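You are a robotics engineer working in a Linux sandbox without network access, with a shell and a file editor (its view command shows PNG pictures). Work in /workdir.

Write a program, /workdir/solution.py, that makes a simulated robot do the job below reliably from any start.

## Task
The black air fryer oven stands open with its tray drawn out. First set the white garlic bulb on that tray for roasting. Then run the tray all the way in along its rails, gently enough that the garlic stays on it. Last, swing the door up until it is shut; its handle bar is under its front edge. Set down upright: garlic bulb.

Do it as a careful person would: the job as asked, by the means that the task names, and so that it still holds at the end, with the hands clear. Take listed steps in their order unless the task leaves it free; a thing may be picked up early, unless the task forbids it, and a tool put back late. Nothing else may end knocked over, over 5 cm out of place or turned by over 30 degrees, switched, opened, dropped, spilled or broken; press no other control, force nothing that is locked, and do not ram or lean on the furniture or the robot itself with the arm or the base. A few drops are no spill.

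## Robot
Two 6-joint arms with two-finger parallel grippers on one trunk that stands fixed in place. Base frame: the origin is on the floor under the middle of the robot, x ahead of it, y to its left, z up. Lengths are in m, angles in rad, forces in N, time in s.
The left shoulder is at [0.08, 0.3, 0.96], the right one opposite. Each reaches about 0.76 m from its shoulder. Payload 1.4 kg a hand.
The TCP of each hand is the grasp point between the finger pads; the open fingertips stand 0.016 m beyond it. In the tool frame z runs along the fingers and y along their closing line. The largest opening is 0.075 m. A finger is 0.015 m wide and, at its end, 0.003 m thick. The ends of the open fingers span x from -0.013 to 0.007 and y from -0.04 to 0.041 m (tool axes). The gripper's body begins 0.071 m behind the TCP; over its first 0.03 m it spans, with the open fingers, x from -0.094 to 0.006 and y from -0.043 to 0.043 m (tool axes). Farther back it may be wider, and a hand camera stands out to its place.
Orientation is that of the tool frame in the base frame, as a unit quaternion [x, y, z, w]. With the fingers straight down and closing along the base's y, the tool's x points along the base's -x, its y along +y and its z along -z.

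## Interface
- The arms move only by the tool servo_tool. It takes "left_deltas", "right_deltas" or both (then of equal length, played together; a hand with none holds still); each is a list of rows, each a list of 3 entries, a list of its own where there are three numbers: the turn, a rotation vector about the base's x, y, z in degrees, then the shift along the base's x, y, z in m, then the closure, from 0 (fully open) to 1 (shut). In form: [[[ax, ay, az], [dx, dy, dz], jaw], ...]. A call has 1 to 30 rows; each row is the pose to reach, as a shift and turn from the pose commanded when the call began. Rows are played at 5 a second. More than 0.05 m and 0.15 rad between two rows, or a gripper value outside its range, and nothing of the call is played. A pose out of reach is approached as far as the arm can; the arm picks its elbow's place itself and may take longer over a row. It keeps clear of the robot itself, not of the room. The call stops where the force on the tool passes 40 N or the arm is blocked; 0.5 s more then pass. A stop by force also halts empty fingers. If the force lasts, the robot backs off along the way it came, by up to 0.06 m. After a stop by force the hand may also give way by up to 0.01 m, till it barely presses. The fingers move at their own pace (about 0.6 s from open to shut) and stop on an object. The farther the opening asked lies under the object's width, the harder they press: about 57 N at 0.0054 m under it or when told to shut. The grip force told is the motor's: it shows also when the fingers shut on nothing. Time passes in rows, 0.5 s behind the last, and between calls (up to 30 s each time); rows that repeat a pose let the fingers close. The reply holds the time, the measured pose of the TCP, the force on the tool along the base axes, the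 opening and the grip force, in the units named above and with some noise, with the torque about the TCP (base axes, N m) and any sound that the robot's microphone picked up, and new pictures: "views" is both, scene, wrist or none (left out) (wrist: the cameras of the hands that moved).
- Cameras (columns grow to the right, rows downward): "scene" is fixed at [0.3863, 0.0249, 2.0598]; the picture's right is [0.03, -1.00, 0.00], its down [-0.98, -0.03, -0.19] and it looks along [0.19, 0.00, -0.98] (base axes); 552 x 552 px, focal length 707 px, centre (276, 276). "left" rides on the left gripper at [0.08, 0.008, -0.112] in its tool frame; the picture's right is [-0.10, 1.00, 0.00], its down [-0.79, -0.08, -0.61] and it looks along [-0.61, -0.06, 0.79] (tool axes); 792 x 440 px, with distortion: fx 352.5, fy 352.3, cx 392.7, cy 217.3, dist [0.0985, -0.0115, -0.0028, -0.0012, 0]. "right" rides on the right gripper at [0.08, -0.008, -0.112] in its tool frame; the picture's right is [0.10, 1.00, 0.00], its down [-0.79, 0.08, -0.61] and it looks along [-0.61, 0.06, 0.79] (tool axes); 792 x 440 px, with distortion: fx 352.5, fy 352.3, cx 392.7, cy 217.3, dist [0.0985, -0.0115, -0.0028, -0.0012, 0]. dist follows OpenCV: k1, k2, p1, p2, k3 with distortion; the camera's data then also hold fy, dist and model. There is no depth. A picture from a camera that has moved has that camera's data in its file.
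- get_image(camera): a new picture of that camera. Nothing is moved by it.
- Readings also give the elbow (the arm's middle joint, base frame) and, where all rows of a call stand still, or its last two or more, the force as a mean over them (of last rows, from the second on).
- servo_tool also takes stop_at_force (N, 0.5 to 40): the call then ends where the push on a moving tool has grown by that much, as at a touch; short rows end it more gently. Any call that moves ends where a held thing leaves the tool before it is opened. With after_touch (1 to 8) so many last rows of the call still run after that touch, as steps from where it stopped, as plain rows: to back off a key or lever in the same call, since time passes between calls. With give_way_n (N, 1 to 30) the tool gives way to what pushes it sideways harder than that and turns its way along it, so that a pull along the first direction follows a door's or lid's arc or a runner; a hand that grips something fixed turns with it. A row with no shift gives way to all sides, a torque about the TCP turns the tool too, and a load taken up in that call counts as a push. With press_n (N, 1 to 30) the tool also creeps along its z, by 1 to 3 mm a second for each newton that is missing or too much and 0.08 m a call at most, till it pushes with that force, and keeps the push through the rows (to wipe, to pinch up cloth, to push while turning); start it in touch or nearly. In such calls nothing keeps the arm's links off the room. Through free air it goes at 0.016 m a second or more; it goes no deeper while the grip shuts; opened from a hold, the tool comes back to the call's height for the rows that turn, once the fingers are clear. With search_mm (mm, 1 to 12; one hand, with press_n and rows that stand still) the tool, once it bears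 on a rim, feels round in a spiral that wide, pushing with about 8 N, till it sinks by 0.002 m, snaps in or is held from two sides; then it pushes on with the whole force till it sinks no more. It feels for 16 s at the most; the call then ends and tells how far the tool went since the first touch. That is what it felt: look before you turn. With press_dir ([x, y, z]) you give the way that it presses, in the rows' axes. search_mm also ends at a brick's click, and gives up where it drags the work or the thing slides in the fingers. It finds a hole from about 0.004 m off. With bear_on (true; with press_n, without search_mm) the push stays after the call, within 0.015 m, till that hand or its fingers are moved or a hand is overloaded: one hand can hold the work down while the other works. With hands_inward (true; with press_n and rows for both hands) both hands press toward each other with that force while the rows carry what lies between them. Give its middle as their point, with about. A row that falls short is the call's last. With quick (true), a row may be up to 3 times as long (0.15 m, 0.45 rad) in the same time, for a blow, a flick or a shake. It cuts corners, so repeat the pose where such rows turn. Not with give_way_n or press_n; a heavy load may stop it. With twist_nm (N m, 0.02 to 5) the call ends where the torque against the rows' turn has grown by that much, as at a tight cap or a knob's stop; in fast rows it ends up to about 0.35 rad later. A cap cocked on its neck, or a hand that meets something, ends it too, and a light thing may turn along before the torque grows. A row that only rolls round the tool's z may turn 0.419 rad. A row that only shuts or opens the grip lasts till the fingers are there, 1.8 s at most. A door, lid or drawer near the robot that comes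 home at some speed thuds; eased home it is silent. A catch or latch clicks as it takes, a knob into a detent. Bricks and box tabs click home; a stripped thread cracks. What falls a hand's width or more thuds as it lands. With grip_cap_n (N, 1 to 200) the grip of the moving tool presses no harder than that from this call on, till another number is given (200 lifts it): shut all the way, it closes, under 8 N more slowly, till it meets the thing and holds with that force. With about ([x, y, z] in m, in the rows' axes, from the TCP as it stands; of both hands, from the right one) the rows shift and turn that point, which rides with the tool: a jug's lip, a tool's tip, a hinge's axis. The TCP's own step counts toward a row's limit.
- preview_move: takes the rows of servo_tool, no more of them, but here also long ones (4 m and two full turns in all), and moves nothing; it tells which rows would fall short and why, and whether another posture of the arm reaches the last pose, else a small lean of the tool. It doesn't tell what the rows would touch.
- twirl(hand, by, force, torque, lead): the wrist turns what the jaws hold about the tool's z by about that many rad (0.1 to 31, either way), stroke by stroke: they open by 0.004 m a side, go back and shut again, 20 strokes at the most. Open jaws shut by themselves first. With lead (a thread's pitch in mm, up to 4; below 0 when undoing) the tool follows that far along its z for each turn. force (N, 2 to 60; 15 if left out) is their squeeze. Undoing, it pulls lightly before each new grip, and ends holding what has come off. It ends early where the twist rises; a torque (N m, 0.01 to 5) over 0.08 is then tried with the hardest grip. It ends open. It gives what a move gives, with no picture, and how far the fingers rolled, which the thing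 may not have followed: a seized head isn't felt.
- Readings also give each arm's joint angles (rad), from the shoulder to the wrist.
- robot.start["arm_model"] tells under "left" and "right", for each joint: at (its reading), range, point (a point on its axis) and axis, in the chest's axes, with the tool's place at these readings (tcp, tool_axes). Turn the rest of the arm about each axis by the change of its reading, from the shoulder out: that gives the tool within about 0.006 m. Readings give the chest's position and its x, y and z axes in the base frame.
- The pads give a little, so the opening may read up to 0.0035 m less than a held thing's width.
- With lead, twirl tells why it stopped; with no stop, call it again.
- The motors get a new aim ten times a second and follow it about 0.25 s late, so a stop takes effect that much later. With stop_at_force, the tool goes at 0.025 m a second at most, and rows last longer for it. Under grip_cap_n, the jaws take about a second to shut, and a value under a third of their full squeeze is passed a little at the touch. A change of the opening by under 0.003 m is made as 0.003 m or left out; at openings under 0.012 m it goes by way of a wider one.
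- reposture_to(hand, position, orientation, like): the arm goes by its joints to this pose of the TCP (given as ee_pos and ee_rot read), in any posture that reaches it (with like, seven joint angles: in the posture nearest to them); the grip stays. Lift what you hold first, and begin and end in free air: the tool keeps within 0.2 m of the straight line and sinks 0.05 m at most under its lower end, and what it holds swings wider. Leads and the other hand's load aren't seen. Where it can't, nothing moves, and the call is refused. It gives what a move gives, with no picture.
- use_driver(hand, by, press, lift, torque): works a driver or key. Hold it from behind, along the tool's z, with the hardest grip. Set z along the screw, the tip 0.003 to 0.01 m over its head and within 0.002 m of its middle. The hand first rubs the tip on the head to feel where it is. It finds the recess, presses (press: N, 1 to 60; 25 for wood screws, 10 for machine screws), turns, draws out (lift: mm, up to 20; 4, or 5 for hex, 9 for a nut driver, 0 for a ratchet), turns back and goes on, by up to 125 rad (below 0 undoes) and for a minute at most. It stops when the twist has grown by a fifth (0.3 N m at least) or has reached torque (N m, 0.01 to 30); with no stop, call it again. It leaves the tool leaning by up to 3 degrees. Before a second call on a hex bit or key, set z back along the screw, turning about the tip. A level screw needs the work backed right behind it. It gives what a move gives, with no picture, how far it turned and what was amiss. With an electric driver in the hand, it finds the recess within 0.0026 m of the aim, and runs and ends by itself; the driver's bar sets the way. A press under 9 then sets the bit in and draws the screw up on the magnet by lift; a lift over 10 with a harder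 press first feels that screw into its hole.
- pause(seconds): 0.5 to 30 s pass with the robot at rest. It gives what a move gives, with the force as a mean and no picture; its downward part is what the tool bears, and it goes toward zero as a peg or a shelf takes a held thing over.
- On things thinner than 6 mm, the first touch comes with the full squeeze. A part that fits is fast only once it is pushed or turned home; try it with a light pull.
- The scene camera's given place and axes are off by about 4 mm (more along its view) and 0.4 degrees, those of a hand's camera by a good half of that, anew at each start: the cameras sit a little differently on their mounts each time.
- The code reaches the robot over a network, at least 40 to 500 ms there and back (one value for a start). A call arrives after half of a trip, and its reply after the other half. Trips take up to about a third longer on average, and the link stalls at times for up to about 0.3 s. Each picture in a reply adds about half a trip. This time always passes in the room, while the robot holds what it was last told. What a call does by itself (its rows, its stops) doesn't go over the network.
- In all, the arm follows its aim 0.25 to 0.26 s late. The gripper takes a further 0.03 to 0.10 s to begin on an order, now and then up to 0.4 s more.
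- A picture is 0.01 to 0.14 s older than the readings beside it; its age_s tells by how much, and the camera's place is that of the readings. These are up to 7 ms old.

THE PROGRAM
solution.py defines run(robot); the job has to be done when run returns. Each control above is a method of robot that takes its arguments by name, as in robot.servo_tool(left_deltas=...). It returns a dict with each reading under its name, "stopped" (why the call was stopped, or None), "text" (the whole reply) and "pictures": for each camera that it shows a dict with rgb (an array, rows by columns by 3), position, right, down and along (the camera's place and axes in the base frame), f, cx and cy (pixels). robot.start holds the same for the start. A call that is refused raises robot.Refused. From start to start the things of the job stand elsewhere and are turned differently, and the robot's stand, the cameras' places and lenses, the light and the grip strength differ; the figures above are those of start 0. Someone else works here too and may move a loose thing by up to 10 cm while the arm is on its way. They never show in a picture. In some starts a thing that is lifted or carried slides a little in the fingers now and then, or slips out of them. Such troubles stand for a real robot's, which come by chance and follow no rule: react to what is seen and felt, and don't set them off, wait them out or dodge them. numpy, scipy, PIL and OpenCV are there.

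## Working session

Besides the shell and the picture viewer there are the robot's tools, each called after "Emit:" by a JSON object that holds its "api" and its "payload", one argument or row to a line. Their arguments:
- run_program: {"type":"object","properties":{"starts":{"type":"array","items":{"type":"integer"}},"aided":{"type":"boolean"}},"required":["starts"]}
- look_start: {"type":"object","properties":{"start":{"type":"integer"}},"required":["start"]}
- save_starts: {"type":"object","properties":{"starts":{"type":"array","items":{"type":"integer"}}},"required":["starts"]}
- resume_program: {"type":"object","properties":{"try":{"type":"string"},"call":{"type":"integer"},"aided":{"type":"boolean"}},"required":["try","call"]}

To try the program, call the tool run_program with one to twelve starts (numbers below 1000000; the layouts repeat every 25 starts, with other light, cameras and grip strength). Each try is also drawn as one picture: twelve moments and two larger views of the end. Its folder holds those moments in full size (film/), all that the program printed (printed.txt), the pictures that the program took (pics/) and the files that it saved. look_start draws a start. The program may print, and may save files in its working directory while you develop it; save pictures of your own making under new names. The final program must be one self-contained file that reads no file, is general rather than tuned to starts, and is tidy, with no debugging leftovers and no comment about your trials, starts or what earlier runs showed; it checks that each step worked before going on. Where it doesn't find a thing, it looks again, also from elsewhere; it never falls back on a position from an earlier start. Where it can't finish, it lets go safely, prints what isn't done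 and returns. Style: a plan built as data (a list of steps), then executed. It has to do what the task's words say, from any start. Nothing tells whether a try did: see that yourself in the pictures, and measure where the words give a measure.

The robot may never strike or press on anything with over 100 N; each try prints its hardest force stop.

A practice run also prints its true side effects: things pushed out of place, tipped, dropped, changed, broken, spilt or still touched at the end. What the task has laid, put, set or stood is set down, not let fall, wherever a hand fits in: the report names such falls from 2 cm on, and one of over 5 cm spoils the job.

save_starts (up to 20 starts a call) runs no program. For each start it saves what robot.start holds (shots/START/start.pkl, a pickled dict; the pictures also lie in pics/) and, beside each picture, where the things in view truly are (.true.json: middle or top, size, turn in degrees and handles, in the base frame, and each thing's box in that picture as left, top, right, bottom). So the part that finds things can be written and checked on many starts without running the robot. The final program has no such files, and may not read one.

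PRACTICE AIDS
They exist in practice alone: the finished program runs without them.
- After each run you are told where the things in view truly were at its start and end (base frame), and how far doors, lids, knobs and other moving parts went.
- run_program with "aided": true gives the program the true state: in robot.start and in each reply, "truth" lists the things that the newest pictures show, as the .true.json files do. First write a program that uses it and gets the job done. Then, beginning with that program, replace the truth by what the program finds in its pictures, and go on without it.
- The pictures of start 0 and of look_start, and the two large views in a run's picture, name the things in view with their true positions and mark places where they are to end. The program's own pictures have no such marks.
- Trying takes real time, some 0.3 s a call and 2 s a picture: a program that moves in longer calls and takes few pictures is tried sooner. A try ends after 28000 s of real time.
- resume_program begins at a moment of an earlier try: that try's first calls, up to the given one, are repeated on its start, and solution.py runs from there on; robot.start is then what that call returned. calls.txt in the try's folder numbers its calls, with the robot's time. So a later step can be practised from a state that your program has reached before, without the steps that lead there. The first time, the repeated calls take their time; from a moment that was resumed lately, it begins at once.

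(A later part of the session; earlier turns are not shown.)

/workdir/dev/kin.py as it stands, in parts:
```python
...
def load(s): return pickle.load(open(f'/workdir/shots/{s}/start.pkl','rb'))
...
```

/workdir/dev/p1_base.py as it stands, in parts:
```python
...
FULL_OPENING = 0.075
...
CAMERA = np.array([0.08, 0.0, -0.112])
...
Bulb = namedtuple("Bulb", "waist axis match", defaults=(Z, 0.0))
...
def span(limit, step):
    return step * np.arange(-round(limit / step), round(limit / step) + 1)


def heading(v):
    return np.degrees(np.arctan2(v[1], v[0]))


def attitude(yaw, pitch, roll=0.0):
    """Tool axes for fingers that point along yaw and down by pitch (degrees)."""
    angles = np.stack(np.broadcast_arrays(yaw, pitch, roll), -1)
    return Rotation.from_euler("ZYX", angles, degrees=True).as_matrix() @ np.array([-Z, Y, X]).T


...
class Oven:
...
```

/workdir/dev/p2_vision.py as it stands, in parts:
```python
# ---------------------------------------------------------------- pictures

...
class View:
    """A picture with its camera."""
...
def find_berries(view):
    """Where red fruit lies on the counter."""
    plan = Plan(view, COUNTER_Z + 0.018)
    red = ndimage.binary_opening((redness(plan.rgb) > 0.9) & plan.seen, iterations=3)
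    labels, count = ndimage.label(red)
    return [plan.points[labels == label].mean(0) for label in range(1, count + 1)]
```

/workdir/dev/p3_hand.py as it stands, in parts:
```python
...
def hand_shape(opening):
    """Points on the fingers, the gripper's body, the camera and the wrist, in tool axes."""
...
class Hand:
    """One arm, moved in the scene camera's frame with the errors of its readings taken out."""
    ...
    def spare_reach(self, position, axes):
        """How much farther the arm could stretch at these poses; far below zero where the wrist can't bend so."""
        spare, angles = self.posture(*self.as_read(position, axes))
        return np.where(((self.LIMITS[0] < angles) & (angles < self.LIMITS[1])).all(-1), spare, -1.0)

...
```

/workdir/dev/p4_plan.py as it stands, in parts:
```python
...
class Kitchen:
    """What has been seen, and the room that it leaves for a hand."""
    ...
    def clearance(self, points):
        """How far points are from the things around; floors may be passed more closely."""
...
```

Emit:
{"api": "run_program", "payload": {
  "starts": [37,36,29,38,26,27,31,32,35,39],
  "aided": true
}}

```text
start 37: the program ran to its end; ended at 198 s after 93 calls; force stops 0; side effects: none; picture: runs/016_start37/film.png
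truly, at the start (base frame, m): garlic bulb middle [0.659, -0.124, 0.943], turned 3.0 degrees; air fryer oven tray top [0.745, 0.17, 0.993], turned -90.0 degrees; air fryer oven tray middle [0.745, 0.17, 0.993], slid to 0.17 (shut 0.0, open 0.17); air fryer oven door middle [0.642, 0.17, 0.948], turned to 81.8 degrees (shut 0.0, open 88.0); hulled strawberry middle [0.567, -0.28, 0.932], turned -180.0 degrees; fruit tartlet middle [0.53, 0.4, 0.933]; snack tray middle [0.585, 0.43, 0.925], turned -176.0 degrees; fruit tartlet middle [0.6, 0.43, 0.933]; fruit tartlet middle [0.63, 0.351, 0.932]; fruit tartlet middle [0.63, 0.51, 0.933]; can drawer middle [0.744, -0.11, 0.746], slid to 0.0 (shut 0.0, open 0.432)
truly, at the end (base frame, m): air fryer oven door middle [0.768, 0.17, 1.066], turned to 0.4 degrees (shut 0.0, open 88.0); hulled strawberry middle [0.567, -0.28, 0.932], turned -180.0 degrees; fruit tartlet middle [0.53, 0.4, 0.933]; snack tray middle [0.585, 0.43, 0.925], turned -176.0 degrees; fruit tartlet middle [0.63, 0.35, 0.933]; fruit tartlet middle [0.6, 0.43, 0.933]; fruit tartlet middle [0.63, 0.51, 0.933]
truly, parts that move: air fryer oven tray slides from 0 (shut) to 170 (open) mm: 170 at the start, -0 to 170 on the way, 0 at the end; air fryer oven door turns from 0 (shut) to 88 (open) degrees: 81.8 at the start, -0 to 81.9 on the way, 0.4 at the end; can drawer slides from 0 (shut) to 432 (open) mm: 0 at the start, 0 to 0 on the way, 0 at the end; air fryer oven dial turns from 0 (shut) to 270 (open) degrees: 0 at the start, 0 to 0 on the way, 0 at the end; utensil top drawer slides from 0 (shut) to 432 (open) mm: 0 at the start, 0 to 0 on the way, 0 at the end
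Done.

start 36: the program ran to its end; ended at 357 s after 163 calls; force stops 0; side effects: none; picture: runs/016_start36/film.png
truly, at the start (base frame, m): garlic bulb middle [0.62, -0.141, 0.943], turned -139.0 degrees; air fryer oven tray top [0.695, 0.12, 0.993], turned -90.0 degrees; air fryer oven tray middle [0.695, 0.12, 0.993], slid to 0.17 (shut 0.0, open 0.17); air fryer oven door middle [0.592, 0.12, 0.948], turned to 81.8 degrees (shut 0.0, open 88.0); fruit tartlet middle [0.48, 0.35, 0.933]; hulled strawberry middle [0.511, -0.33, 0.932], turned -180.0 degrees; snack tray middle [0.535, 0.38, 0.925], turned -176.0 degrees; fruit tartlet middle [0.5, 0.45, 0.933]; fruit tartlet middle [0.55, 0.38, 0.933]; fruit tartlet middle [0.58, 0.301, 0.932]; fruit tartlet middle [0.58, 0.46, 0.933]; utensil top drawer middle [0.694, 0.377, 0.743], slid to 0.0 (shut 0.0, open 0.432); can drawer middle [0.694, -0.16, 0.746], slid to 0.0 (shut 0.0, open 0.432)
truly, at the end (base frame, m): garlic bulb middle [0.678, 0.12, 1.023], turned -100.0 degrees; air fryer oven tray middle [0.695, 0.12, 0.993], slid to 0.1697 (shut 0.0, open 0.17); air fryer oven door middle [0.592, 0.12, 0.948], turned to 81.8 degrees (shut 0.0, open 88.0); fruit tartlet middle [0.48, 0.35, 0.933]; hulled strawberry middle [0.511, -0.33, 0.932], turned -180.0 degrees; snack tray middle [0.535, 0.38, 0.925], turned -176.0 degrees; fruit tartlet middle [0.55, 0.38, 0.933]; fruit tartlet middle [0.5, 0.45, 0.933]; fruit tartlet middle [0.58, 0.301, 0.932]; fruit tartlet middle [0.58, 0.46, 0.933]; air fryer oven dial middle [0.719, 0.21, 1.245], turned to 0.0 degrees (shut 0.0, open 270.0)
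truly, parts that move: air fryer oven tray slides from 0 (shut) to 170 (open) mm: 170 at the start, 169.7 to 170 on the way, 169.7 at the end; air fryer oven door turns from 0 (shut) to 88 (open) degrees: 81.8 at the start, 81.8 to 81.8 on the way, 81.8 at the end; utensil top drawer slides from 0 (shut) to 432 (open) mm: 0 at the start, 0 to 0 on the way, 0 at the end; can drawer slides from 0 (shut) to 432 (open) mm: 0 at the start, 0 to 0 on the way, 0 at the end; air fryer oven dial turns from 0 (shut) to 270 (open) degrees: 0 at the start, 0 to 0 on the way, 0 at the end
Trying to set the garlic upright on the tray: the garlic slipped from the fingers.
Trying to set the garlic upright on the tray: the garlic is not where it was.
Trying to set the garlic upright on the tray: the garlic is not where it was.
Trying to set the garlic upright on the tray: the garlic slipped from the fingers.
Trying to set the garlic upright on the tray: no hand can get a look at the garlic.
Trying to set the garlic upright on the tray: no hand can get a look at the garlic.
Trying to set the garlic upright on the tray: no hand can get a look at the garlic.
Trying to set the garlic upright on the tray: no hand can get a look at the garlic.
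Trying to set the garlic upright on the tray: no hand can get a look at the garlic.
Trying to set the garlic upright on the tray: no hand can get a look at the garlic.
Trying to set the garlic upright on the tray: no hand can get a look at the garlic.
Not done: set the garlic upright on the tray; run the tray all the way in; swing the door shut

start 29: the program ran to its end; ended at 145 s after 72 calls; force stops 0; side effects: none; picture: runs/016_start29/film.png
truly, at the start (base frame, m): garlic bulb middle [0.578, -0.167, 0.943], turned 118.0 degrees; air fryer oven tray top [0.745, 0.17, 0.993], turned -90.0 degrees; air fryer oven tray middle [0.745, 0.17, 0.993], slid to 0.17 (shut 0.0, open 0.17); air fryer oven door middle [0.642, 0.17, 0.948], turned to 81.8 degrees (shut 0.0, open 88.0); fruit tartlet middle [0.53, 0.4, 0.933]; snack tray middle [0.585, 0.43, 0.925], turned -176.0 degrees; hulled strawberry middle [0.708, -0.28, 0.932], turned -180.0 degrees; fruit tartlet middle [0.6, 0.43, 0.933]; fruit tartlet middle [0.63, 0.351, 0.932]; can drawer middle [0.744, -0.11, 0.746], slid to 0.0 (shut 0.0, open 0.432)
truly, at the end (base frame, m): air fryer oven door middle [0.767, 0.17, 1.066], turned to 0.5 degrees (shut 0.0, open 88.0); fruit tartlet middle [0.53, 0.4, 0.933]; snack tray middle [0.585, 0.43, 0.925], turned -176.0 degrees; fruit tartlet middle [0.63, 0.35, 0.933]; fruit tartlet middle [0.6, 0.43, 0.933]; hulled strawberry middle [0.708, -0.28, 0.932], turned -180.0 degrees
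truly, parts that move: air fryer oven tray slides from 0 (shut) to 170 (open) mm: 170 at the start, -0 to 170 on the way, 0 at the end; air fryer oven door turns from 0 (shut) to 88 (open) degrees: 81.8 at the start, -0 to 81.9 on the way, 0.5 at the end; can drawer slides from 0 (shut) to 432 (open) mm: 0 at the start, 0 to 0 on the way, 0 at the end; air fryer oven dial turns from 0 (shut) to 270 (open) degrees: 0 at the start, 0 to 0 on the way, 0 at the end; utensil top drawer slides from 0 (shut) to 432 (open) mm: 0 at the start, 0 to 0 on the way, 0 at the end
Done.

start 38: the program ran to its end; ended at 153 s after 72 calls; force stops 0; side effects: none; picture: runs/016_start38/film.png
truly, at the start (base frame, m): garlic bulb middle [0.528, -0.202, 0.943], turned 167.0 degrees; air fryer oven tray top [0.695, 0.02, 0.993], turned -90.0 degrees; air fryer oven tray middle [0.695, 0.02, 0.993], slid to 0.17 (shut 0.0, open 0.17); air fryer oven door middle [0.592, 0.02, 0.948], turned to 81.8 degrees (shut 0.0, open 88.0); fruit tartlet middle [0.48, 0.25, 0.933]; fruit tartlet middle [0.5, 0.35, 0.933]; hulled strawberry middle [0.496, -0.43, 0.932], turned -180.0 degrees; snack tray middle [0.535, 0.28, 0.925], turned -176.0 degrees; fruit tartlet middle [0.55, 0.28, 0.933]; fruit tartlet middle [0.58, 0.36, 0.933]; fruit tartlet middle [0.58, 0.201, 0.932]; can drawer middle [0.694, -0.26, 0.746], slid to 0.0 (shut 0.0, open 0.432); utensil top drawer middle [0.694, 0.277, 0.743], slid to 0.0 (shut 0.0, open 0.432)
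truly, at the end (base frame, m): air fryer oven door middle [0.718, 0.02, 1.066], turned to 0.4 degrees (shut 0.0, open 88.0); fruit tartlet middle [0.48, 0.25, 0.933]; fruit tartlet middle [0.5, 0.35, 0.933]; snack tray middle [0.535, 0.28, 0.925], turned -176.0 degrees; fruit tartlet middle [0.55, 0.28, 0.933]; hulled strawberry middle [0.496, -0.43, 0.932], turned -180.0 degrees; fruit tartlet middle [0.58, 0.36, 0.933]; fruit tartlet middle [0.58, 0.2, 0.933]
truly, parts that move: air fryer oven tray slides from 0 (shut) to 170 (open) mm: 170 at the start, -0 to 170 on the way, 0 at the end; air fryer oven door turns from 0 (shut) to 88 (open) degrees: 81.8 at the start, 0 to 81.9 on the way, 0.4 at the end; can drawer slides from 0 (shut) to 432 (open) mm: 0 at the start, 0 to 0 on the way, 0 at the end; utensil top drawer slides from 0 (shut) to 432 (open) mm: 0 at the start, 0 to 0 on the way, 0 at the end; air fryer oven dial turns from 0 (shut) to 270 (open) degrees: 0 at the start, 0 to 0 on the way, 0 at the end
Done.

start 26: the program ran to its end; ended at 215 s after 107 calls; force stops 0; side effects: none; picture: runs/016_start26/film.png
truly, at the start (base frame, m): garlic bulb middle [0.649, -0.245, 0.943], turned 6.0 degrees; air fryer oven tray top [0.745, 0.17, 0.993], turned -90.0 degrees; air fryer oven tray middle [0.745, 0.17, 0.993], slid to 0.17 (shut 0.0, open 0.17); air fryer oven door middle [0.642, 0.17, 0.948], turned to 81.8 degrees (shut 0.0, open 88.0); hulled strawberry middle [0.552, -0.28, 0.932], turned -180.0 degrees; fruit tartlet middle [0.53, 0.4, 0.933]; snack tray middle [0.585, 0.43, 0.925], turned -176.0 degrees; fruit tartlet middle [0.6, 0.43, 0.933]; fruit tartlet middle [0.63, 0.351, 0.932]; can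 drawer middle [0.744, -0.11, 0.746], slid to 0.0 (shut 0.0, open 0.432)
truly, at the end (base frame, m): air fryer oven door middle [0.768, 0.17, 1.066], turned to 0.4 degrees (shut 0.0, open 88.0); hulled strawberry middle [0.552, -0.28, 0.932], turned -180.0 degrees; fruit tartlet middle [0.53, 0.4, 0.933]; snack tray middle [0.585, 0.43, 0.925], turned -176.0 degrees; fruit tartlet middle [0.63, 0.35, 0.933]; fruit tartlet middle [0.6, 0.43, 0.933]
truly, parts that move: air fryer oven tray slides from 0 (shut) to 170 (open) mm: 170 at the start, -0 to 170 on the way, 0 at the end; air fryer oven door turns from 0 (shut) to 88 (open) degrees: 81.8 at the start, -0 to 81.9 on the way, 0.4 at the end; can drawer slides from 0 (shut) to 432 (open) mm: 0 at the start, 0 to 0 on the way, 0 at the end; air fryer oven dial turns from 0 (shut) to 270 (open) degrees: 0 at the start, 0 to 0 on the way, 0 at the end; utensil top drawer slides from 0 (shut) to 432 (open) mm: 0 at the start, 0 to 0 on the way, 0 at the end
Trying to set the garlic upright on the tray: the garlic is not where it was.
Done.

start 27: the program ran to its end; ended at 214 s after 97 calls; force stops 0; side effects: none; picture: runs/016_start27/film.png
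truly, at the start (base frame, m): garlic bulb middle [0.594, -0.178, 0.943], turned 79.0 degrees; air fryer oven tray top [0.745, 0.12, 0.993], turned -90.0 degrees; air fryer oven tray middle [0.745, 0.12, 0.993], slid to 0.17 (shut 0.0, open 0.17); air fryer oven door middle [0.642, 0.12, 0.948], turned to 81.8 degrees (shut 0.0, open 88.0); fruit tartlet middle [0.53, 0.35, 0.933]; fruit tartlet middle [0.55, 0.45, 0.933]; snack tray middle [0.585, 0.38, 0.925], turned -176.0 degrees; fruit tartlet middle [0.6, 0.38, 0.933]; fruit tartlet middle [0.63, 0.301, 0.932]; hulled strawberry middle [0.74, -0.33, 0.932], turned -180.0 degrees; fruit tartlet middle [0.63, 0.46, 0.933]; can drawer middle [0.744, -0.16, 0.746], slid to 0.0 (shut 0.0, open 0.432)
truly, at the end (base frame, m): air fryer oven door middle [0.767, 0.12, 1.066], turned to 0.5 degrees (shut 0.0, open 88.0); fruit tartlet middle [0.53, 0.35, 0.933]; fruit tartlet middle [0.55, 0.45, 0.933]; snack tray middle [0.585, 0.38, 0.925], turned -176.0 degrees; fruit tartlet middle [0.6, 0.38, 0.933]; fruit tartlet middle [0.63, 0.3, 0.933]; fruit tartlet middle [0.63, 0.46, 0.933]; hulled strawberry middle [0.74, -0.33, 0.932], turned -180.0 degrees
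truly, parts that move: air fryer oven tray slides from 0 (shut) to 170 (open) mm: 170 at the start, -0 to 170 on the way, 0 at the end; air fryer oven door turns from 0 (shut) to 88 (open) degrees: 81.8 at the start, -0 to 81.9 on the way, 0.5 at the end; can drawer slides from 0 (shut) to 432 (open) mm: 0 at the start, 0 to 0 on the way, 0 at the end; air fryer oven dial turns from 0 (shut) to 270 (open) degrees: 0 at the start, 0 to 0 on the way, 0 at the end; utensil top drawer slides from 0 (shut) to 432 (open) mm: 0 at the start, 0 to 0 on the way, 0 at the end
Done.

start 31: the program ran to its end; ended at 184 s after 98 calls; force stops 0; side effects: none; picture: runs/016_start31/film.png
truly, at the start (base frame, m): garlic bulb middle [0.703, -0.177, 0.943], turned 38.0 degrees; air fryer oven tray top [0.745, 0.12, 0.993], turned -90.0 degrees; air fryer oven tray middle [0.745, 0.12, 0.993], slid to 0.17 (shut 0.0, open 0.17); air fryer oven door middle [0.642, 0.12, 0.948], turned to 81.8 degrees (shut 0.0, open 88.0); fruit tartlet middle [0.53, 0.35, 0.933]; fruit tartlet middle [0.55, 0.45, 0.933]; snack tray middle [0.585, 0.38, 0.925], turned -176.0 degrees; fruit tartlet middle [0.6, 0.38, 0.933]; fruit tartlet middle [0.63, 0.301, 0.932]; hulled strawberry middle [0.742, -0.33, 0.932], turned -180.0 degrees; fruit tartlet middle [0.63, 0.46, 0.933]; can drawer middle [0.744, -0.16, 0.746], slid to 0.0 (shut 0.0, open 0.432)
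truly, at the end (base frame, m): air fryer oven door middle [0.768, 0.12, 1.066], turned to 0.4 degrees (shut 0.0, open 88.0); fruit tartlet middle [0.53, 0.35, 0.933]; fruit tartlet middle [0.55, 0.45, 0.933]; snack tray middle [0.585, 0.38, 0.925], turned -176.0 degrees; fruit tartlet middle [0.6, 0.38, 0.933]; fruit tartlet middle [0.63, 0.3, 0.933]; fruit tartlet middle [0.63, 0.46, 0.933]; hulled strawberry middle [0.742, -0.33, 0.932], turned -180.0 degrees
truly, parts that move: air fryer oven tray slides from 0 (shut) to 170 (open) mm: 170 at the start, -0 to 170 on the way, 0 at the end; air fryer oven door turns from 0 (shut) to 88 (open) degrees: 81.8 at the start, -0 to 81.9 on the way, 0.4 at the end; can drawer slides from 0 (shut) to 432 (open) mm: 0 at the start, 0 to 0 on the way, 0 at the end; air fryer oven dial turns from 0 (shut) to 270 (open) degrees: 0 at the start, 0 to 0 on the way, 0 at the end; utensil top drawer slides from 0 (shut) to 432 (open) mm: 0 at the start, 0 to 0 on the way, 0 at the end
Done.

start 32: the program ran to its end; ended at 330 s after 146 calls; force stops 0; side effects: none; picture: runs/016_start32/film.png
truly, at the start (base frame, m): garlic bulb middle [0.62, -0.114, 0.943], turned -53.0 degrees; air fryer oven tray top [0.745, 0.12, 0.993], turned -90.0 degrees; air fryer oven tray middle [0.745, 0.12, 0.993], slid to 0.17 (shut 0.0, open 0.17); air fryer oven door middle [0.642, 0.12, 0.948], turned to 81.8 degrees (shut 0.0, open 88.0); fruit tartlet middle [0.53, 0.35, 0.933]; hulled strawberry middle [0.66, -0.33, 0.932], turned -180.0 degrees; fruit tartlet middle [0.55, 0.45, 0.933]; snack tray middle [0.585, 0.38, 0.925], turned -176.0 degrees; fruit tartlet middle [0.6, 0.38, 0.933]; fruit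 tartlet middle [0.63, 0.301, 0.932]; fruit tartlet middle [0.63, 0.46, 0.933]; can drawer middle [0.744, -0.16, 0.746], slid to 0.0 (shut 0.0, open 0.432)
truly, at the end (base frame, m): air fryer oven tray middle [0.915, 0.12, 0.993], slid to 0.0 (shut 0.0, open 0.17); air fryer oven door middle [0.764, 0.12, 1.065], turned to 2.2 degrees (shut 0.0, open 88.0); fruit tartlet middle [0.53, 0.35, 0.933]; fruit tartlet middle [0.55, 0.45, 0.933]; snack tray middle [0.585, 0.38, 0.925], turned -176.0 degrees; fruit tartlet middle [0.6, 0.38, 0.933]; fruit tartlet middle [0.63, 0.3, 0.933]; hulled strawberry middle [0.66, -0.33, 0.932], turned -180.0 degrees; fruit tartlet middle [0.63, 0.46, 0.933]
truly, parts that move: air fryer oven tray slides from 0 (shut) to 170 (open) mm: 170 at the start, -0 to 170 on the way, 0 at the end; air fryer oven door turns from 0 (shut) to 88 (open) degrees: 81.8 at the start, -0 to 81.9 on the way, 2.2 at the end; can drawer slides from 0 (shut) to 432 (open) mm: 0 at the start, 0 to 0 on the way, 0 at the end; air fryer oven dial turns from 0 (shut) to 270 (open) degrees: 0 at the start, 0 to 0 on the way, 0 at the end; utensil top drawer slides from 0 (shut) to 432 (open) mm: 0 at the start, 0 to 0 on the way, 0 at the end
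Trying to set the garlic upright on the tray: the garlic's way was barred.
Trying to set the garlic upright on the tray: the garlic is not where it was.
Trying to set the garlic upright on the tray: the garlic slipped from the fingers.
Done.

start 35: the program ran to its end; ended at 177 s after 94 calls; force stops 0; side effects: none; picture: runs/016_start35/film.png
truly, at the start (base frame, m): garlic bulb middle [0.649, -0.124, 0.943], turned -17.0 degrees; air fryer oven tray top [0.745, 0.17, 0.993], turned -90.0 degrees; air fryer oven tray middle [0.745, 0.17, 0.993], slid to 0.17 (shut 0.0, open 0.17); air fryer oven door middle [0.642, 0.17, 0.948], turned to 81.8 degrees (shut 0.0, open 88.0); fruit tartlet middle [0.53, 0.4, 0.933]; snack tray middle [0.585, 0.43, 0.925], turned -176.0 degrees; fruit tartlet middle [0.55, 0.5, 0.933]; hulled strawberry middle [0.718, -0.28, 0.932], turned -180.0 degrees; fruit tartlet middle [0.6, 0.43, 0.933]; fruit tartlet middle [0.63, 0.351, 0.932]; fruit tartlet middle [0.63, 0.51, 0.933]; can drawer middle [0.744, -0.11, 0.746], slid to 0.0 (shut 0.0, open 0.432)
truly, at the end (base frame, m): air fryer oven door middle [0.767, 0.17, 1.066], turned to 0.5 degrees (shut 0.0, open 88.0); fruit tartlet middle [0.53, 0.4, 0.933]; snack tray middle [0.585, 0.43, 0.925], turned -176.0 degrees; fruit tartlet middle [0.63, 0.35, 0.933]; fruit tartlet middle [0.6, 0.43, 0.933]; fruit tartlet middle [0.55, 0.5, 0.933]; fruit tartlet middle [0.63, 0.51, 0.933]; hulled strawberry middle [0.718, -0.28, 0.932], turned -180.0 degrees
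truly, parts that move: air fryer oven tray slides from 0 (shut) to 170 (open) mm: 170 at the start, -0 to 170 on the way, 0 at the end; air fryer oven door turns from 0 (shut) to 88 (open) degrees: 81.8 at the start, -0 to 81.9 on the way, 0.5 at the end; can drawer slides from 0 (shut) to 432 (open) mm: 0 at the start, 0 to 0 on the way, 0 at the end; air fryer oven dial turns from 0 (shut) to 270 (open) degrees: 0 at the start, 0 to 0 on the way, 0 at the end; utensil top drawer slides from 0 (shut) to 432 (open) mm: 0 at the start, 0 to 0 on the way, 0 at the end
Done.

start 39: the program ran to its end; ended at 189 s after 94 calls; force stops 0; side effects: none; picture: runs/016_start39/film.png
truly, at the start (base frame, m): garlic bulb middle [0.59, -0.261, 0.943], turned 4.0 degrees; air fryer oven tray top [0.745, 0.17, 0.993], turned -90.0 degrees; air fryer oven tray middle [0.745, 0.17, 0.993], slid to 0.17 (shut 0.0, open 0.17); air fryer oven door middle [0.642, 0.17, 0.948], turned to 81.8 degrees (shut 0.0, open 88.0); hulled strawberry middle [0.512, -0.28, 0.932], turned -180.0 degrees; fruit tartlet middle [0.53, 0.4, 0.933]; snack tray middle [0.585, 0.43, 0.925], turned -176.0 degrees; fruit tartlet middle [0.55, 0.5, 0.933]; fruit tartlet middle [0.6, 0.43, 0.933]; fruit tartlet middle [0.63, 0.351, 0.932]; fruit tartlet middle [0.63, 0.51, 0.933]; can drawer middle [0.744, -0.11, 0.746], slid to 0.0 (shut 0.0, open 0.432)
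truly, at the end (base frame, m): air fryer oven tray middle [0.915, 0.17, 0.993], slid to 0.0 (shut 0.0, open 0.17); air fryer oven door middle [0.768, 0.17, 1.066], turned to 0.5 degrees (shut 0.0, open 88.0); hulled strawberry middle [0.512, -0.28, 0.932], turned -180.0 degrees; fruit tartlet middle [0.53, 0.4, 0.933]; snack tray middle [0.585, 0.43, 0.925], turned -176.0 degrees; fruit tartlet middle [0.63, 0.35, 0.933]; fruit tartlet middle [0.6, 0.43, 0.933]; fruit tartlet middle [0.55, 0.5, 0.933]; fruit tartlet middle [0.63, 0.51, 0.933]
truly, parts that move: air fryer oven tray slides from 0 (shut) to 170 (open) mm: 170 at the start, -0 to 170 on the way, 0 at the end; air fryer oven door turns from 0 (shut) to 88 (open) degrees: 81.8 at the start, -0 to 81.9 on the way, 0.5 at the end; can drawer slides from 0 (shut) to 432 (open) mm: 0 at the start, 0 to 0 on the way, 0 at the end; air fryer oven dial turns from 0 (shut) to 270 (open) degrees: 0 at the start, 0 to 0 on the way, 0 at the end; utensil top drawer slides from 0 (shut) to 432 (open) mm: 0 at the start, 0 to 0 on the way, 0 at the end
Done.
```

```bash
cd /workdir/runs; echo "== 36"; grep -v '^    c' 016_start36/notes.txt | grep -v -E '\] (down|push|in|swing|sight|bar|lies|leaned|grasp) ' | sed -E 's/ +/ /g' | cut -c1-200 | sed -n 8,50p; echo "== 32"; grep -v '^    c' 016_start32/notes.txt | grep -v -E '\] (down|in|sight|lies|leaned|grasp|rough) ' | sed -E 's/ +/ /g' | cut -c1-200 | head -70
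```

```text
== 36
[25] survey (array([724. , 127.3, 914. ]), np.float64(-0.5)) [ 532.6 -140.3 935. ] 0.704 [([0.535, -0.149, 0.943], 0)]
[25] carry left 0.014 0.01 [-11. 32. -0.] [-2. 0. 5.] [-53. 0. 100.] [-15.7 32. 0. ] 0.0
[27] rough [ 4.6 -6. -1.6] 0.573
[27] pick left tilt [ 2.4 -1.9 -1.4] miss [ 4.6 -9.2 3. ] off [-10. 3. -3.6] 0.591 [-11. 30.4 2.6] [([0.535, -0.149, 0.943], 0)]
[27] carry! left 0.014 0.011 [-11. 30. 0.] [-2. 0. 5.] [-53. 0. 100.4] [-15.7 32. 0. ] 2.0
[29] pick left tilt [ 2.4 -1.9 -1.4] miss [2.5 1. 0.2] off [-12.5 2. -3.8] 0.571 [-10.6 30.2 0.9] [([0.535, -0.149, 0.943], 0)]
[34] gripped [-9.1 0. 1. ] 0.048
[39] TROUBLE the garlic slipped from the fingers
[41] survey (array([724. , 127.3, 914. ]), np.float64(-0.5)) [599.8 -74.9 935. ] 0.727 [([0.606, -0.08, 0.931], 123)]
[43] rough [-17.3 -4.9 11.2] 0.463
[45] rough [ 8.4 14.4 2. ] 0.38
[45] inspect right [22, 70] 60.0 -140.0 0.609 [([0.606, -0.08, 0.931], 123)]
[45] carry right 0.009 -0.015 [70.6 42. 0. ] [-2. 0. 5.] [-229. -370. 25.7] [-32.2 42. 0. ] 60.0
[47] rough [ 5.9 11.7 -8.1] 0.503
[47] pick right tilt [ 1. 3.1 -2.2] miss [ 4.9 11.9 -9.9] off [-0.6 -2.9 4.6] 0.502 [70.4 42.2 -0.1] [([0.606, -0.08, 0.931], 123)]
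[47] carry! right 0.009 -0.015 [70.6 42. 0. ] [-2. 0. 5.] [-229. -370. 25.7] [-32.2 42. 0. ] 60.0
[50] pick right tilt [ 1. 3.1 -2.2] miss [-2.6 -8.4 2. ] off [1.9 5.6 2.6] 0.295 [70.7 41.4 -0.4] [([0.606, -0.08, 0.931], 123)]
[51] TROUBLE the garlic is not where it was
[53] survey (array([724. , 127.3, 914. ]), np.float64(-0.5)) [599.8 -74.9 935. ] 0.726 [([0.606, -0.08, 0.931], 123)]
[55] rough [-25.2 -18.7 11.3] 0.447
[57] rough [ 2.1 1.4 12.5] 0.382
[57] inspect right [22, 70] 124.0 20.0 0.638 [([0.606, -0.08, 0.931], 123)]
[57] carry right 0.009 -0.018 [70.7 38. 0. ] [-2. 0. 5.] [-209. -290. 23.8] [-38.9 38. -0. ] 124.0
[59] rough [ 8. 50.7 -7.4] 0.393
[59] pick right tilt [ 1. 3.3 -1.9] miss [ -4. -12.2 4.7] off [ 3.7 9.5 -0.3] 0.47 [71.3 38.8 1.3] [([0.606, -0.08, 0.931], 123)]
[59] carry! right 0.009 -0.017 [70.7 38. 0. ] [-2. 0. 5.] [-209. -290. 23.8] [-38.9 38. -0. ] 124.0
[62] pick right tilt [ 1. 3.3 -1.9] miss [ 0.6 1.3 -0.6] off [3.1 8.2 0.3] 0.428 [70.6 36.6 -0.9] [([0.606, -0.08, 0.931], 123)]
[65] gripped [-1.7 0. 4. ] 0.045
[81] survey (array([724. , 127.3, 914. ]), np.float64(-0.5)) [ 526.9 -168.7 935. ] 0.727 [([0.531, -0.183, 0.931], 123)]
[83] rough [-16. 9.5 0.7] 0.46
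[85] rough [18.4 11.5 6. ] 0.312
[85] inspect right [-48, 39] 124.0 -80.0 0.661 [([0.531, -0.183, 0.931], 123)]
[85] carry right 0.014 -0.005 [ 91.7 58. -180. ] [-2. 0. 5.] [-229. -290. 22.3] [17.9 0. 0. ] 7.239
[87] rough [1.6 2.1 5.6] 0.637
[87] pick right tilt [ 1.3 2. -2.7] miss [ 3.7 -0.1 3.7] off [-3. 6.9 -2.2] 0.639 [ 69.9 59.2 155.4] [([0.531, -0.183, 0.931], 123)]
[87] carry! right 0.014 -0.003 [ 91.7 58. -180. ] [-2. 0. 5.] [-229. -290. 22.3] [17.9 0. 0. ] 7.239
[90] pick right tilt [ 1.3 2. -2.7] miss [-0.1 4.5 -0.9] off [-3. 2.5 -1.2] 0.624 [ 83.9 57.9 170.9] [([0.531, -0.183, 0.931], 123)]
[95] gripped [-6.7 -0. 7.8] 0.05
[107] survey (array([724. , 127.3, 914. ]), np.float64(-0.5)) [ 497.4 -147.7 935. ] 0.714 [([0.501, -0.157, 0.943], 0)]
[107] carry left 0.014 0.01 [-13.7 32. -0. ] [-2. 0. 5.] [-53. 0. 100.] [-15.7 32. 0. ] 0.0
[109] rough [-14.6 -47.6 7.2] 0.226
[109] pick left tilt [ 2.2 -2.3 -1.2] miss [ 12.5 -31.6 7.5] off [-25.4 34.1 -10.9] 0.107 [-13.3 31.8 -0.4] [([0.493, -0.213, 0.943], 0)]
[109] TROUBLE the garlic is not where it was
== 32
[3] survey (array([776.5, 112.4, 914. ]), np.float64(-0.5)) [ 621.9 -118.6 935. ] 0.683 [([0.62, -0.114, 0.943], 0)]
[3] carry right 0.014 0.003 [25.9 42. 0. ] [-2. 0. 5.] [-229. -270. 21.] [16.6 42. 0. ] 0.0
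[5] pick right tilt [-2.6 -0.2 1.6] miss [-5.2 9.1 3. ] off [ 4.1 -1.9 -3.6] 0.631 [24.9 42.3 -3.2] [([0.62, -0.114, 0.943], 0)]
[5] carry! right 0.014 0.005 [25.9 42. 0. ] [-2. 0. 5.] [-229. -270. 21.] [16.6 42. 0. ] 0.0
[7] pick right tilt [-2.6 -0.2 1.6] miss [-0.3 0.1 -0.3] off [ 4.5 -2. -3.3] 0.6 [26.4 42.7 -0.4] [([0.62, -0.114, 0.943], 0)]
[10] gripped [-1.3 0. 3.7] 0.05
[18] TROUBLE the garlic's way was barred
[20] survey (array([776.5, 112.4, 914. ]), np.float64(-0.5)) [ 567.3 -150.4 935. ] 0.673 [([0.565, -0.146, 0.943], 0)]
[24] inspect right [-31, 56] 0.0 0.0 0.422 [([0.637, -0.194, 0.943], 0)]
[24] carry right 0.014 0.004 [56.5 42. 0. ] [-2. 0. 5.] [-229. -270. 21.] [16.6 42. 0. ] 0.0
[26] pick right tilt [-1.4 -1.1 1.4] miss [-7.5 42.5 9.7] off [ 10.1 -47. -11.7] 0.143 [55.7 41.6 -0.6] [([0.637, -0.194, 0.943], 0)]
[26] TROUBLE the garlic is not where it was
[28] survey (array([776.5, 112.4, 914. ]), np.float64(-0.5)) [ 638.8 -198.3 935. ] 0.695 [([0.637, -0.194, 0.943], 0)]
[32] inspect right [-38, 42] 0.0 0.0 0.632 [([0.637, -0.194, 0.943], 0)]
[32] carry right 0.014 0.005 [42. 42. -0.] [-2. 0. 5.] [-229. -270. 21.] [16.6 42. 0. ] 0.0
[34] pick right tilt [-1.8 -0.8 1.5] miss [ 1.9 0.4 -0.2] off [ 1.3 -4.2 -2.3] 0.558 [41. 41.4 -1.2] [([0.637, -0.194, 0.943], 0)]
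[34] carry! right 0.014 0.005 [42. 42. -0.] [-2. 0. 5.] [-229. -270. 21.] [16.6 42. 0. ] 0.0
[36] pick right tilt [-1.8 -0.8 1.5] miss [0.2 0.5 0.3] off [ 1.1 -4.7 -2.6] 0.567 [42.9 42.3 1.1] [([0.637, -0.194, 0.943], 0)]
[39] gripped [0.5 0. 3.3] 0.049
[53] survey (array([776.5, 112.4, 914. ]), np.float64(-0.5)) [ 546.2 -156.3 935. ] 0.696 [([0.544, -0.152, 0.943], 0)]
[53] carry left 0.013 0.008 [-27.2 34. 0. ] [-2. 0. 5.] [-96. 50. 100.] [-12.4 34. 0. ] 0.0
[55] pick left tilt [ 3.3 2.4 -1.5] miss [-12.6 -8.1 6.4] off [ 16.3 -0.1 -11.3] 0.636 [-27.1 37.5 1.8] [([0.544, -0.152, 0.943], 0)]
[55] carry! left 0.013 0.011 [-27.2 34. 0. ] [-2. 0. 5.] [-83. 50. 100.] [-12.2 34. 0. ] 0.0
[57] pick left tilt [ 3.3 2.4 -1.5] miss [ 1.6 -1. 0.4] off [ 14.7 0.9 -11.7] 0.609 [-27.9 34.5 0.4] [([0.544, -0.152, 0.943], 0)]
[60] gripped [-1.2 -0. 4.8] 0.045
[65] TROUBLE the garlic slipped from the fingers
[67] survey (array([776.5, 112.4, 914. ]), np.float64(-0.5)) [ 553.4 -143.5 935. ] 0.687 [([0.551, -0.139, 0.943], 0)]
[71] inspect right [-38, 57] 0.0 0.0 0.576 [([0.551, -0.139, 0.943], 0)]
[71] carry left 0.013 0.008 [-10. 30. -0.] [-2. 0. 5.] [-68. 50. 100.4] [-11.9 32. 0. ] 2.0
[74] pick left tilt [ 3.7 2.1 -1.3] miss [0.6 0.2 0.1] off [ 13.6 0. -11.9] 0.609 [-9.8 30. 0. ] [([0.551, -0.139, 0.943], 0)]
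[74] carry! left 0.013 0.009 [-10. 30. -0.] [-2. 0. 5.] [-68. 50. 100.4] [-11.9 32. 0. ] 2.0
[77] pick left tilt [ 3.7 2.1 -1.3] miss [1.8 2.6 0.8] off [ 11.8 -2.6 -12.7] 0.578 [-9.5 29.4 0.2] [([0.551, -0.139, 0.943], 0)]
[80] gripped [-2.6 -0. 4.1] 0.05
[97] survey (array([776.5, 112.4, 914. ]), np.float64(-0.5)) [ 710. 154.8 1014. ] 0.462 [([0.709, 0.159, 1.023], 0)]
[101] inspect left [-20, -4] 0.0 0.0 0.579 [([0.709, 0.159, 1.023], 0)]
[110] push 0.009 [4.2 4.4 4.1]
[111] push 0.012 [3.5 4.7 4. ]
[112] push 0.015 [3.9 4.5 3.7]
[113] push 0.018 [3.9 4.5 4. ]
[114] push 0.021 [4.2 4.3 3.6]
[115] push 0.021 [6.7 4.7 4. ]
[116] push 0.021 [9.5 6.6 4.1]
[120] inside [12. 5.6 0.5] 0.583 [([0.878, 0.159, 1.023], 0)] [0.0]
[132] bar 4.1 0.014 [-243.7 -6.9 15.8]
[133] swing True 54.914 0.014 [20.1 -0.3 49.5]
[135] swing True 2.934 0.014 [3.5 0.5 1.9]
[136] push 2.36 [4.2 0.2 1.2]
[137] push 1.587 [ 4.1 -0.1 0.5]
[138] push 0.897 [ 4.3 -0.1 0. ]
[139] push 0.103 [ 4.1 0.5 -0.8]
 HEARD ['heard: click']
[140] push -0.441 [ 4.8 0.4 -1. ]
[141] push -0.677 [ 6.7 1.7 -1.2]
[145] door [-7.6 -3.3 2.5] 0.658 [2.2]
```

```bash
cd /workdir/runs; sel(){ awk -v a=$2 -v b=$3 '/^    c/{n=substr($1,2)+0; if(n>=a&&n<=b)print}' $1/notes.txt | cut -c1-400; }; sel 016_start32 10 14; echo; sel 016_start32 139 146; echo; sel 016_start31 90 98; grep -E '\] (lies|leaned)' 016_start36/notes.txt | head -12; grep -h '\] door' 016_start*/notes.txt; grep -h '\] inside' 016_start*/notes.txt;  grep -v '^    c' 016_start36/notes.txt | grep -E '\] (carry!|gripped|TROUBLE|survey)' | sed -E 's/ +/ /g' | cut -c1-200 | sed -n 19,26p; sel 016_start36 128 137
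```

```text
    c10 r t21.8 n1 d[0. 0. 0.] j1.00 -> [ 615.4 -115.5  941.4] F[-10.0, -3.1, 0.1] w0.0499 g16.1  
    c11 r t26.0 n16 d[-78.8 -38.2  27.1] j1.00 -> [ 547.4 -147.5  961.4] F[-3.7, -1.0, -0.8] w0.0382 g15.8 stopped in row 14 (right hand): the held thing left the tool; the commanded pose is now th 
    c12 r t27.2 n2 d[  0.    0.  -14.5] j1.00 -> [ 553.1 -146.6  960.5] F[-2.4, -0.1, 2.0] w0.0382 g16.6  
    c13 r t28.2 n1 d[ 0.  0. -4.] j1.00 -> [ 554.9 -145.9  960.1] F[-2.1, 0.0, 2.9] w0.0382 g16.3  
    c14 r t29.9 n2 d[ 0.   0.  10.3] j1.00 -> [ 552.4 -145.9  960.9] F[-0.5, -0.9, -0.3] w0.0382 g16.2  

    c139 l t316.8 n1 d[ 3. -0.  0.] j1.00 -> [ 713.1  110.4 1189.6] F[-8.8, 2.3, -3.4] w0.014 g6.9  
    c140 l t317.7 n1 d[ 3. -0.  0.] j1.00 -> [ 715.4  110.5 1189.8] F[-9.9, 2.5, -1.2] w0.014 g7.5  ['heard: click']
    c141 l t318.6 n1 d[ 3. -0.  0.] j1.00 -> [ 716.5  109.2 1190. ] F[-6.7, 1.5, -0.5] w0.014 g7.5  
    c142 l t319.8 n1 d[0. 0. 0.] j0.60 -> [ 719.3  109.9 1187.3] F[-7.8, 1.4, -0.6] w0.0299 g0.1  
    c143 l t321.9 n7 d[-67.4  18.8   0.3] j0.60 -> [ 659.   126.3 1175.3] F[7.9, -2.7, 0.6] w0.0299 g0.1  
    c144 l t323.3 n1 d[0. 0. 0.] j0.00 -> [ 658.8  126.6 1174.5] F[5.3, -0.8, 0.7] w0.0746 g0.1  
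    c145 l t324.2 n1 d[0. 0. 0.] j0.00 -> [ 658.8  126.7 1174.5] F[5.1, -0.7, 0.9] w0.0746 g0.0  
    c146 l t330.3 n24 d[-336.1  144.4 -146.6] j0.00 -> [ 321.2  272.7 1038.4] F[3.1, -2.2, 4.4] w0.0746 g0.1  

    c90 l t168.4 n1 d[3. 0. 0.] j1.00 -> [ 726.   113.3 1163.4] F[-14.1, 2.5, -4.1] w0.0139 g7.5  
    c91 l t169.3 n1 d[3. 0. 0.] j1.00 -> [ 728.7  113.3 1164.3] F[-9.3, 1.3, -3.5] w0.0139 g7.7  
    c92 l t170.1 n1 d[3. 0. 0.] j1.00 -> [ 731.6  113.4 1164.7] F[-9.4, 1.1, -3.2] w0.0139 g7.8  ['heard: click']
    c93 l t170.9 n1 d[3. 0. 0.] j1.00 -> [ 734.1  113.6 1165.2] F[-10.7, 1.3, -4.0] w0.0139 g7.6  
    c94 l t172.8 n1 d[0. 0. 0.] j0.60 -> [ 733.6  112.5 1165.7] F[0.3, -0.5, 1.1] w0.0301 g0.0  
    c95 l t175.1 n8 d[-67.5  18.5   0. ] j0.60 -> [ 674.6  131.8 1154. ] F[10.4, -2.3, 1.8] w0.0301 g0.0  
    c96 l t176.7 n1 d[0. 0. 0.] j0.00 -> [ 674.6  131.3 1152.4] F[-0.4, 0.0, -1.1] w0.075 g0.1  
    c97 l t177.6 n1 d[0. 0. 0.] j0.00 -> [ 674.6  131.4 1152.5] F[-1.1, 0.2, -0.4] w0.075 g0.1  
    c98 l t183.5 n24 d[-340.   145.9 -134.2] j0.00 -> [ 332.8  277.3 1028.9] F[-0.8, -0.6, -1.7] w0.075 g0.0  
[5] leaned [-0.4  1.3  0. ]
[27] leaned [-0.2 -0.3  0. ]
[43] leaned [ 1.1  3.2 -2.1]
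[45] leaned [ 1.6  2.2 -2.1]
[45] lies [(60, -140, 0.609), (124, 40, 0.608), (124, 10, 0.599), (76, -130, 0.598), (0, 0, 0.506)]
[47] leaned [ 2.   1.3 -2.4]
[55] leaned [-0.   5.2 -2.3]
[57] leaned [ 0.8  4.4 -1.9]
[57] lies [(124, 20, 0.638), (124, 30, 0.628), (124, 40, 0.606), (60, -140, 0.604), (0, 0, 0.5)]
[59] leaned [ 1.8  1.6 -1.9]
[83] leaned [ 1.   3.4 -1.9]
[85] leaned [ 1.3 -0.4 -2.3]
[106] door [-3.9 -0.9 -2.5] 0.74 [0.4]
[96] door [-5.4 -0.4 -4.6] 0.734 [0.5]
[71] door [-0.6 -4.  -3.5] 0.75 [0.5]
[97] door [-2.7 -4.4 -1. ] 0.725 [0.4]
[145] door [-7.6 -3.3  2.5] 0.658 [2.2]
[93] door [-3.9  0.2 -2.1] 0.782 [0.5]
[92] door [ 1.9  3.7 -3.5] 0.779 [0.4]
[71] door [ 4.4 -5.9 -3.5] 0.712 [0.4]
[93] door [-3.1 -1.4  1.5] 0.717 [0.5]
[82] inside [5.8 5.9 0.5] 0.58 [([0.856, 0.218, 1.023], 0)] [0.0]
[73] inside [ 4.7  4.2 -1.4] 0.476 [([0.853, 0.164, 1.023], 0)] [0.0]
[47] inside [10.4  2.4 -3.1] 0.592 [([0.872, 0.215, 1.023], 0)] [0.0]
[71] inside [12.3  1.1 -1.6] 0.557 [([0.854, 0.172, 1.023], 0)] [0.0]
[120] inside [12.   5.6  0.5] 0.583 [([0.878, 0.159, 1.023], 0)] [0.0]
[69] inside [16.6 -3.  -2.5] 0.599 [([0.862, 0.163, 1.023], 0)] [0.0]
[69] inside [ 8.3 -3.6 16. ] 0.509 [([0.853, 0.154, 1.023], 0)] [0.0]
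[48] inside [-14.4   4.1   5.2] 0.513 [([0.796, -0.04, 1.023], 0)] [0.0]
[68] inside [22.7 -3.1 -0.8] 0.501 [([0.862, 0.164, 1.023], 0)] [0.0]
[111] survey (array([724. , 127.3, 914. ]), np.float64(-0.5)) [ 489.4 -203.7 935. ] 0.697 [([0.493, -0.213, 0.943], 0)]
[118] carry! left 0.014 0.013 [-49.6 32. 0. ] [-2. 0. 5.] [-53. 0. 100.] [-15.7 32. 0. ] 0.0
[124] gripped [2.5 0. 4.4] 0.05
[129] TROUBLE the garlic slipped from the fingers
[131] survey (array([724. , 127.3, 914. ]), np.float64(-0.5)) [ 507.8 -165.8 935. ] 0.698 [([0.511, -0.175, 0.943], 0)]
[138] carry! left 0.014 0.012 [-38.1 32. 0. ] [-2. 0. 5.] [-53. 0. 100.] [-15.7 32. 0. ] 0.0
[143] gripped [-2.7 0. 3.2] 0.051
[157] survey (array([724. , 127.3, 914. ]), np.float64(-0.5)) [ 680. 127.5 1014. ] 0.679 [([0.678, 0.12, 1.023], 0)]
    c128 l t278.6 n1 d[0. 0. 0.] j0.00 -> [ 527.9 -140.8  996. ] F[-0.2, 0.4, -0.4] w0.0746 g0.0  
    c129 l t280.3 n5 d[-41.9  38.6  41.9] j0.00 -> [ 488.5 -104.5 1030.8] F[9.7, -8.0, 3.3] w0.0746 g0.0  
    c130 l t283.4 n12 d[-154.   373.8   -8.9] j0.00 -> [ 335.   269.2 1030.6] F[2.4, -2.5, 2.9] w0.0746 g0.0  
    c131 r t284.4 n1 d[0. 0. 0.] j0.00 -> [ 342.6 -282.7 1036.8] F[-0.3, -0.6, 0.1] w0.0746 g0.0  
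    c132 r t287.9 n12 d[ 94.6 182.3 -33.3] j0.00 -> [ 436.8 -102.  1004. ] F[-1.9, -4.8, -1.2] w0.0746 g0.1  
    c133 r t288.8 n1 d[0. 0. 0.] j0.00 -> [ 436.7 -101.8 1004.1] F[-1.6, -3.9, -1.3] w0.0746 g0.1  
    c134 r t294.8 n24 d[  -3.6 -140.7   -7.7] j0.00 -> [ 433.6 -240.4  993.5] F[5.2, 0.7, 3.7] w0.0746 g0.0  
    c135 r t295.8 n1 d[0. 0. 0.] j0.00 -> [ 433.6 -240.4  993.3] F[4.5, 0.5, 2.2] w0.0746 g0.1  
    c136 r t308.8 n12 d[-90.9 -41.4  43.1] j0.00 -> [ 344.8 -283.1 1041.1] F[-0.1, -1.1, -0.3] w0.0746 g0.1  
    c137 l t312.0 n12 d[ 112.5 -390.1  -11. ] j0.00 -> [ 444.  -113.8 1019.5] F[-6.5, 8.6, -2.3] w0.0746 g0.1  
```

```bash
cd /workdir/dev; cat > a6.py <<'EOF'
from t6 import *
L=pickle.load(open('/workdir/runs/016_start36/log.pkl','rb'))
class Rb: start=L[0][2]
H=[Hand(Rb,n) for n in ('left','right')]
k=Kitchen(Oven(np.array([.724,.1273,.914]),np.radians(-.5)),Bulb(np.array([.68,.1275,1.014])),find_berries(View(L[157][2]['pictures']['scene'])))
print(k.berries)
H[0].tilt=np.radians([2.4,-1.9,-1.4]);H[0].offset=np.array([-.012,.002,-.004])
for hand in H:
    waist=k.garlic.waist
    yaws = heading(waist - hand.column) + span(80, 8);axes = attitude(yaws, 45)
    positions = waist + 0.06 * Z - 0.11 * attitude(yaws, 0)[..., 2]
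    shape = positions[:, None] + hand_shape(FULL_OPENING) @ np.swapaxes(axes, -1, -2)
    sl = np.linspace(waist, positions + axes @ CAMERA, 12)[3:]
    print((hand.spare_reach(positions, axes)*1000).round(),(k.clearance(shape).min(1)*1000).round(),(k.clearance(sl).min(0)*1000).round(),sep='\n')
EOF
python3 a6.py
```

```text
[array([ 0.505, -0.318,  0.932])]
[-1000. -1000. -1000. -1000. -1000.   -53.   -30.   -11.     2.    11.    13.    10.     2.   -13.   -32.   -55. -1000. -1000. -1000. -1000. -1000.]
[-32. -14.   2.  19.  37.  51.  51.  51.  51.  51.  51.  51.  51.  51.  51.  51.  51.  51.  51.  50.  32.]
[28. 47. 50. 50. 50. 50. 47. 44. 40. 38. 37. 36. 36. 36. 37. 38. 41. 45. 48. 50. 50.]
[-1000. -1000. -1000. -1000.  -156.  -129.  -105.   -87.   -73.   -64.   -62.   -64.   -73.   -87.  -105.  -129.  -156. -1000. -1000. -1000. -1000.]
[ 51.  51.  51.  51.  51.  51.  51.  51.  51.  51.  51.  51.  51.  45.  28.  11.  -6. -22. -42. -58. -74.]
[ 46.  43.  39.  38.  37.  36.  36.  37.  37.  39.  42.  45.  50.  50.  50.  50.  50.  41.  16.  -9. -22.]
```

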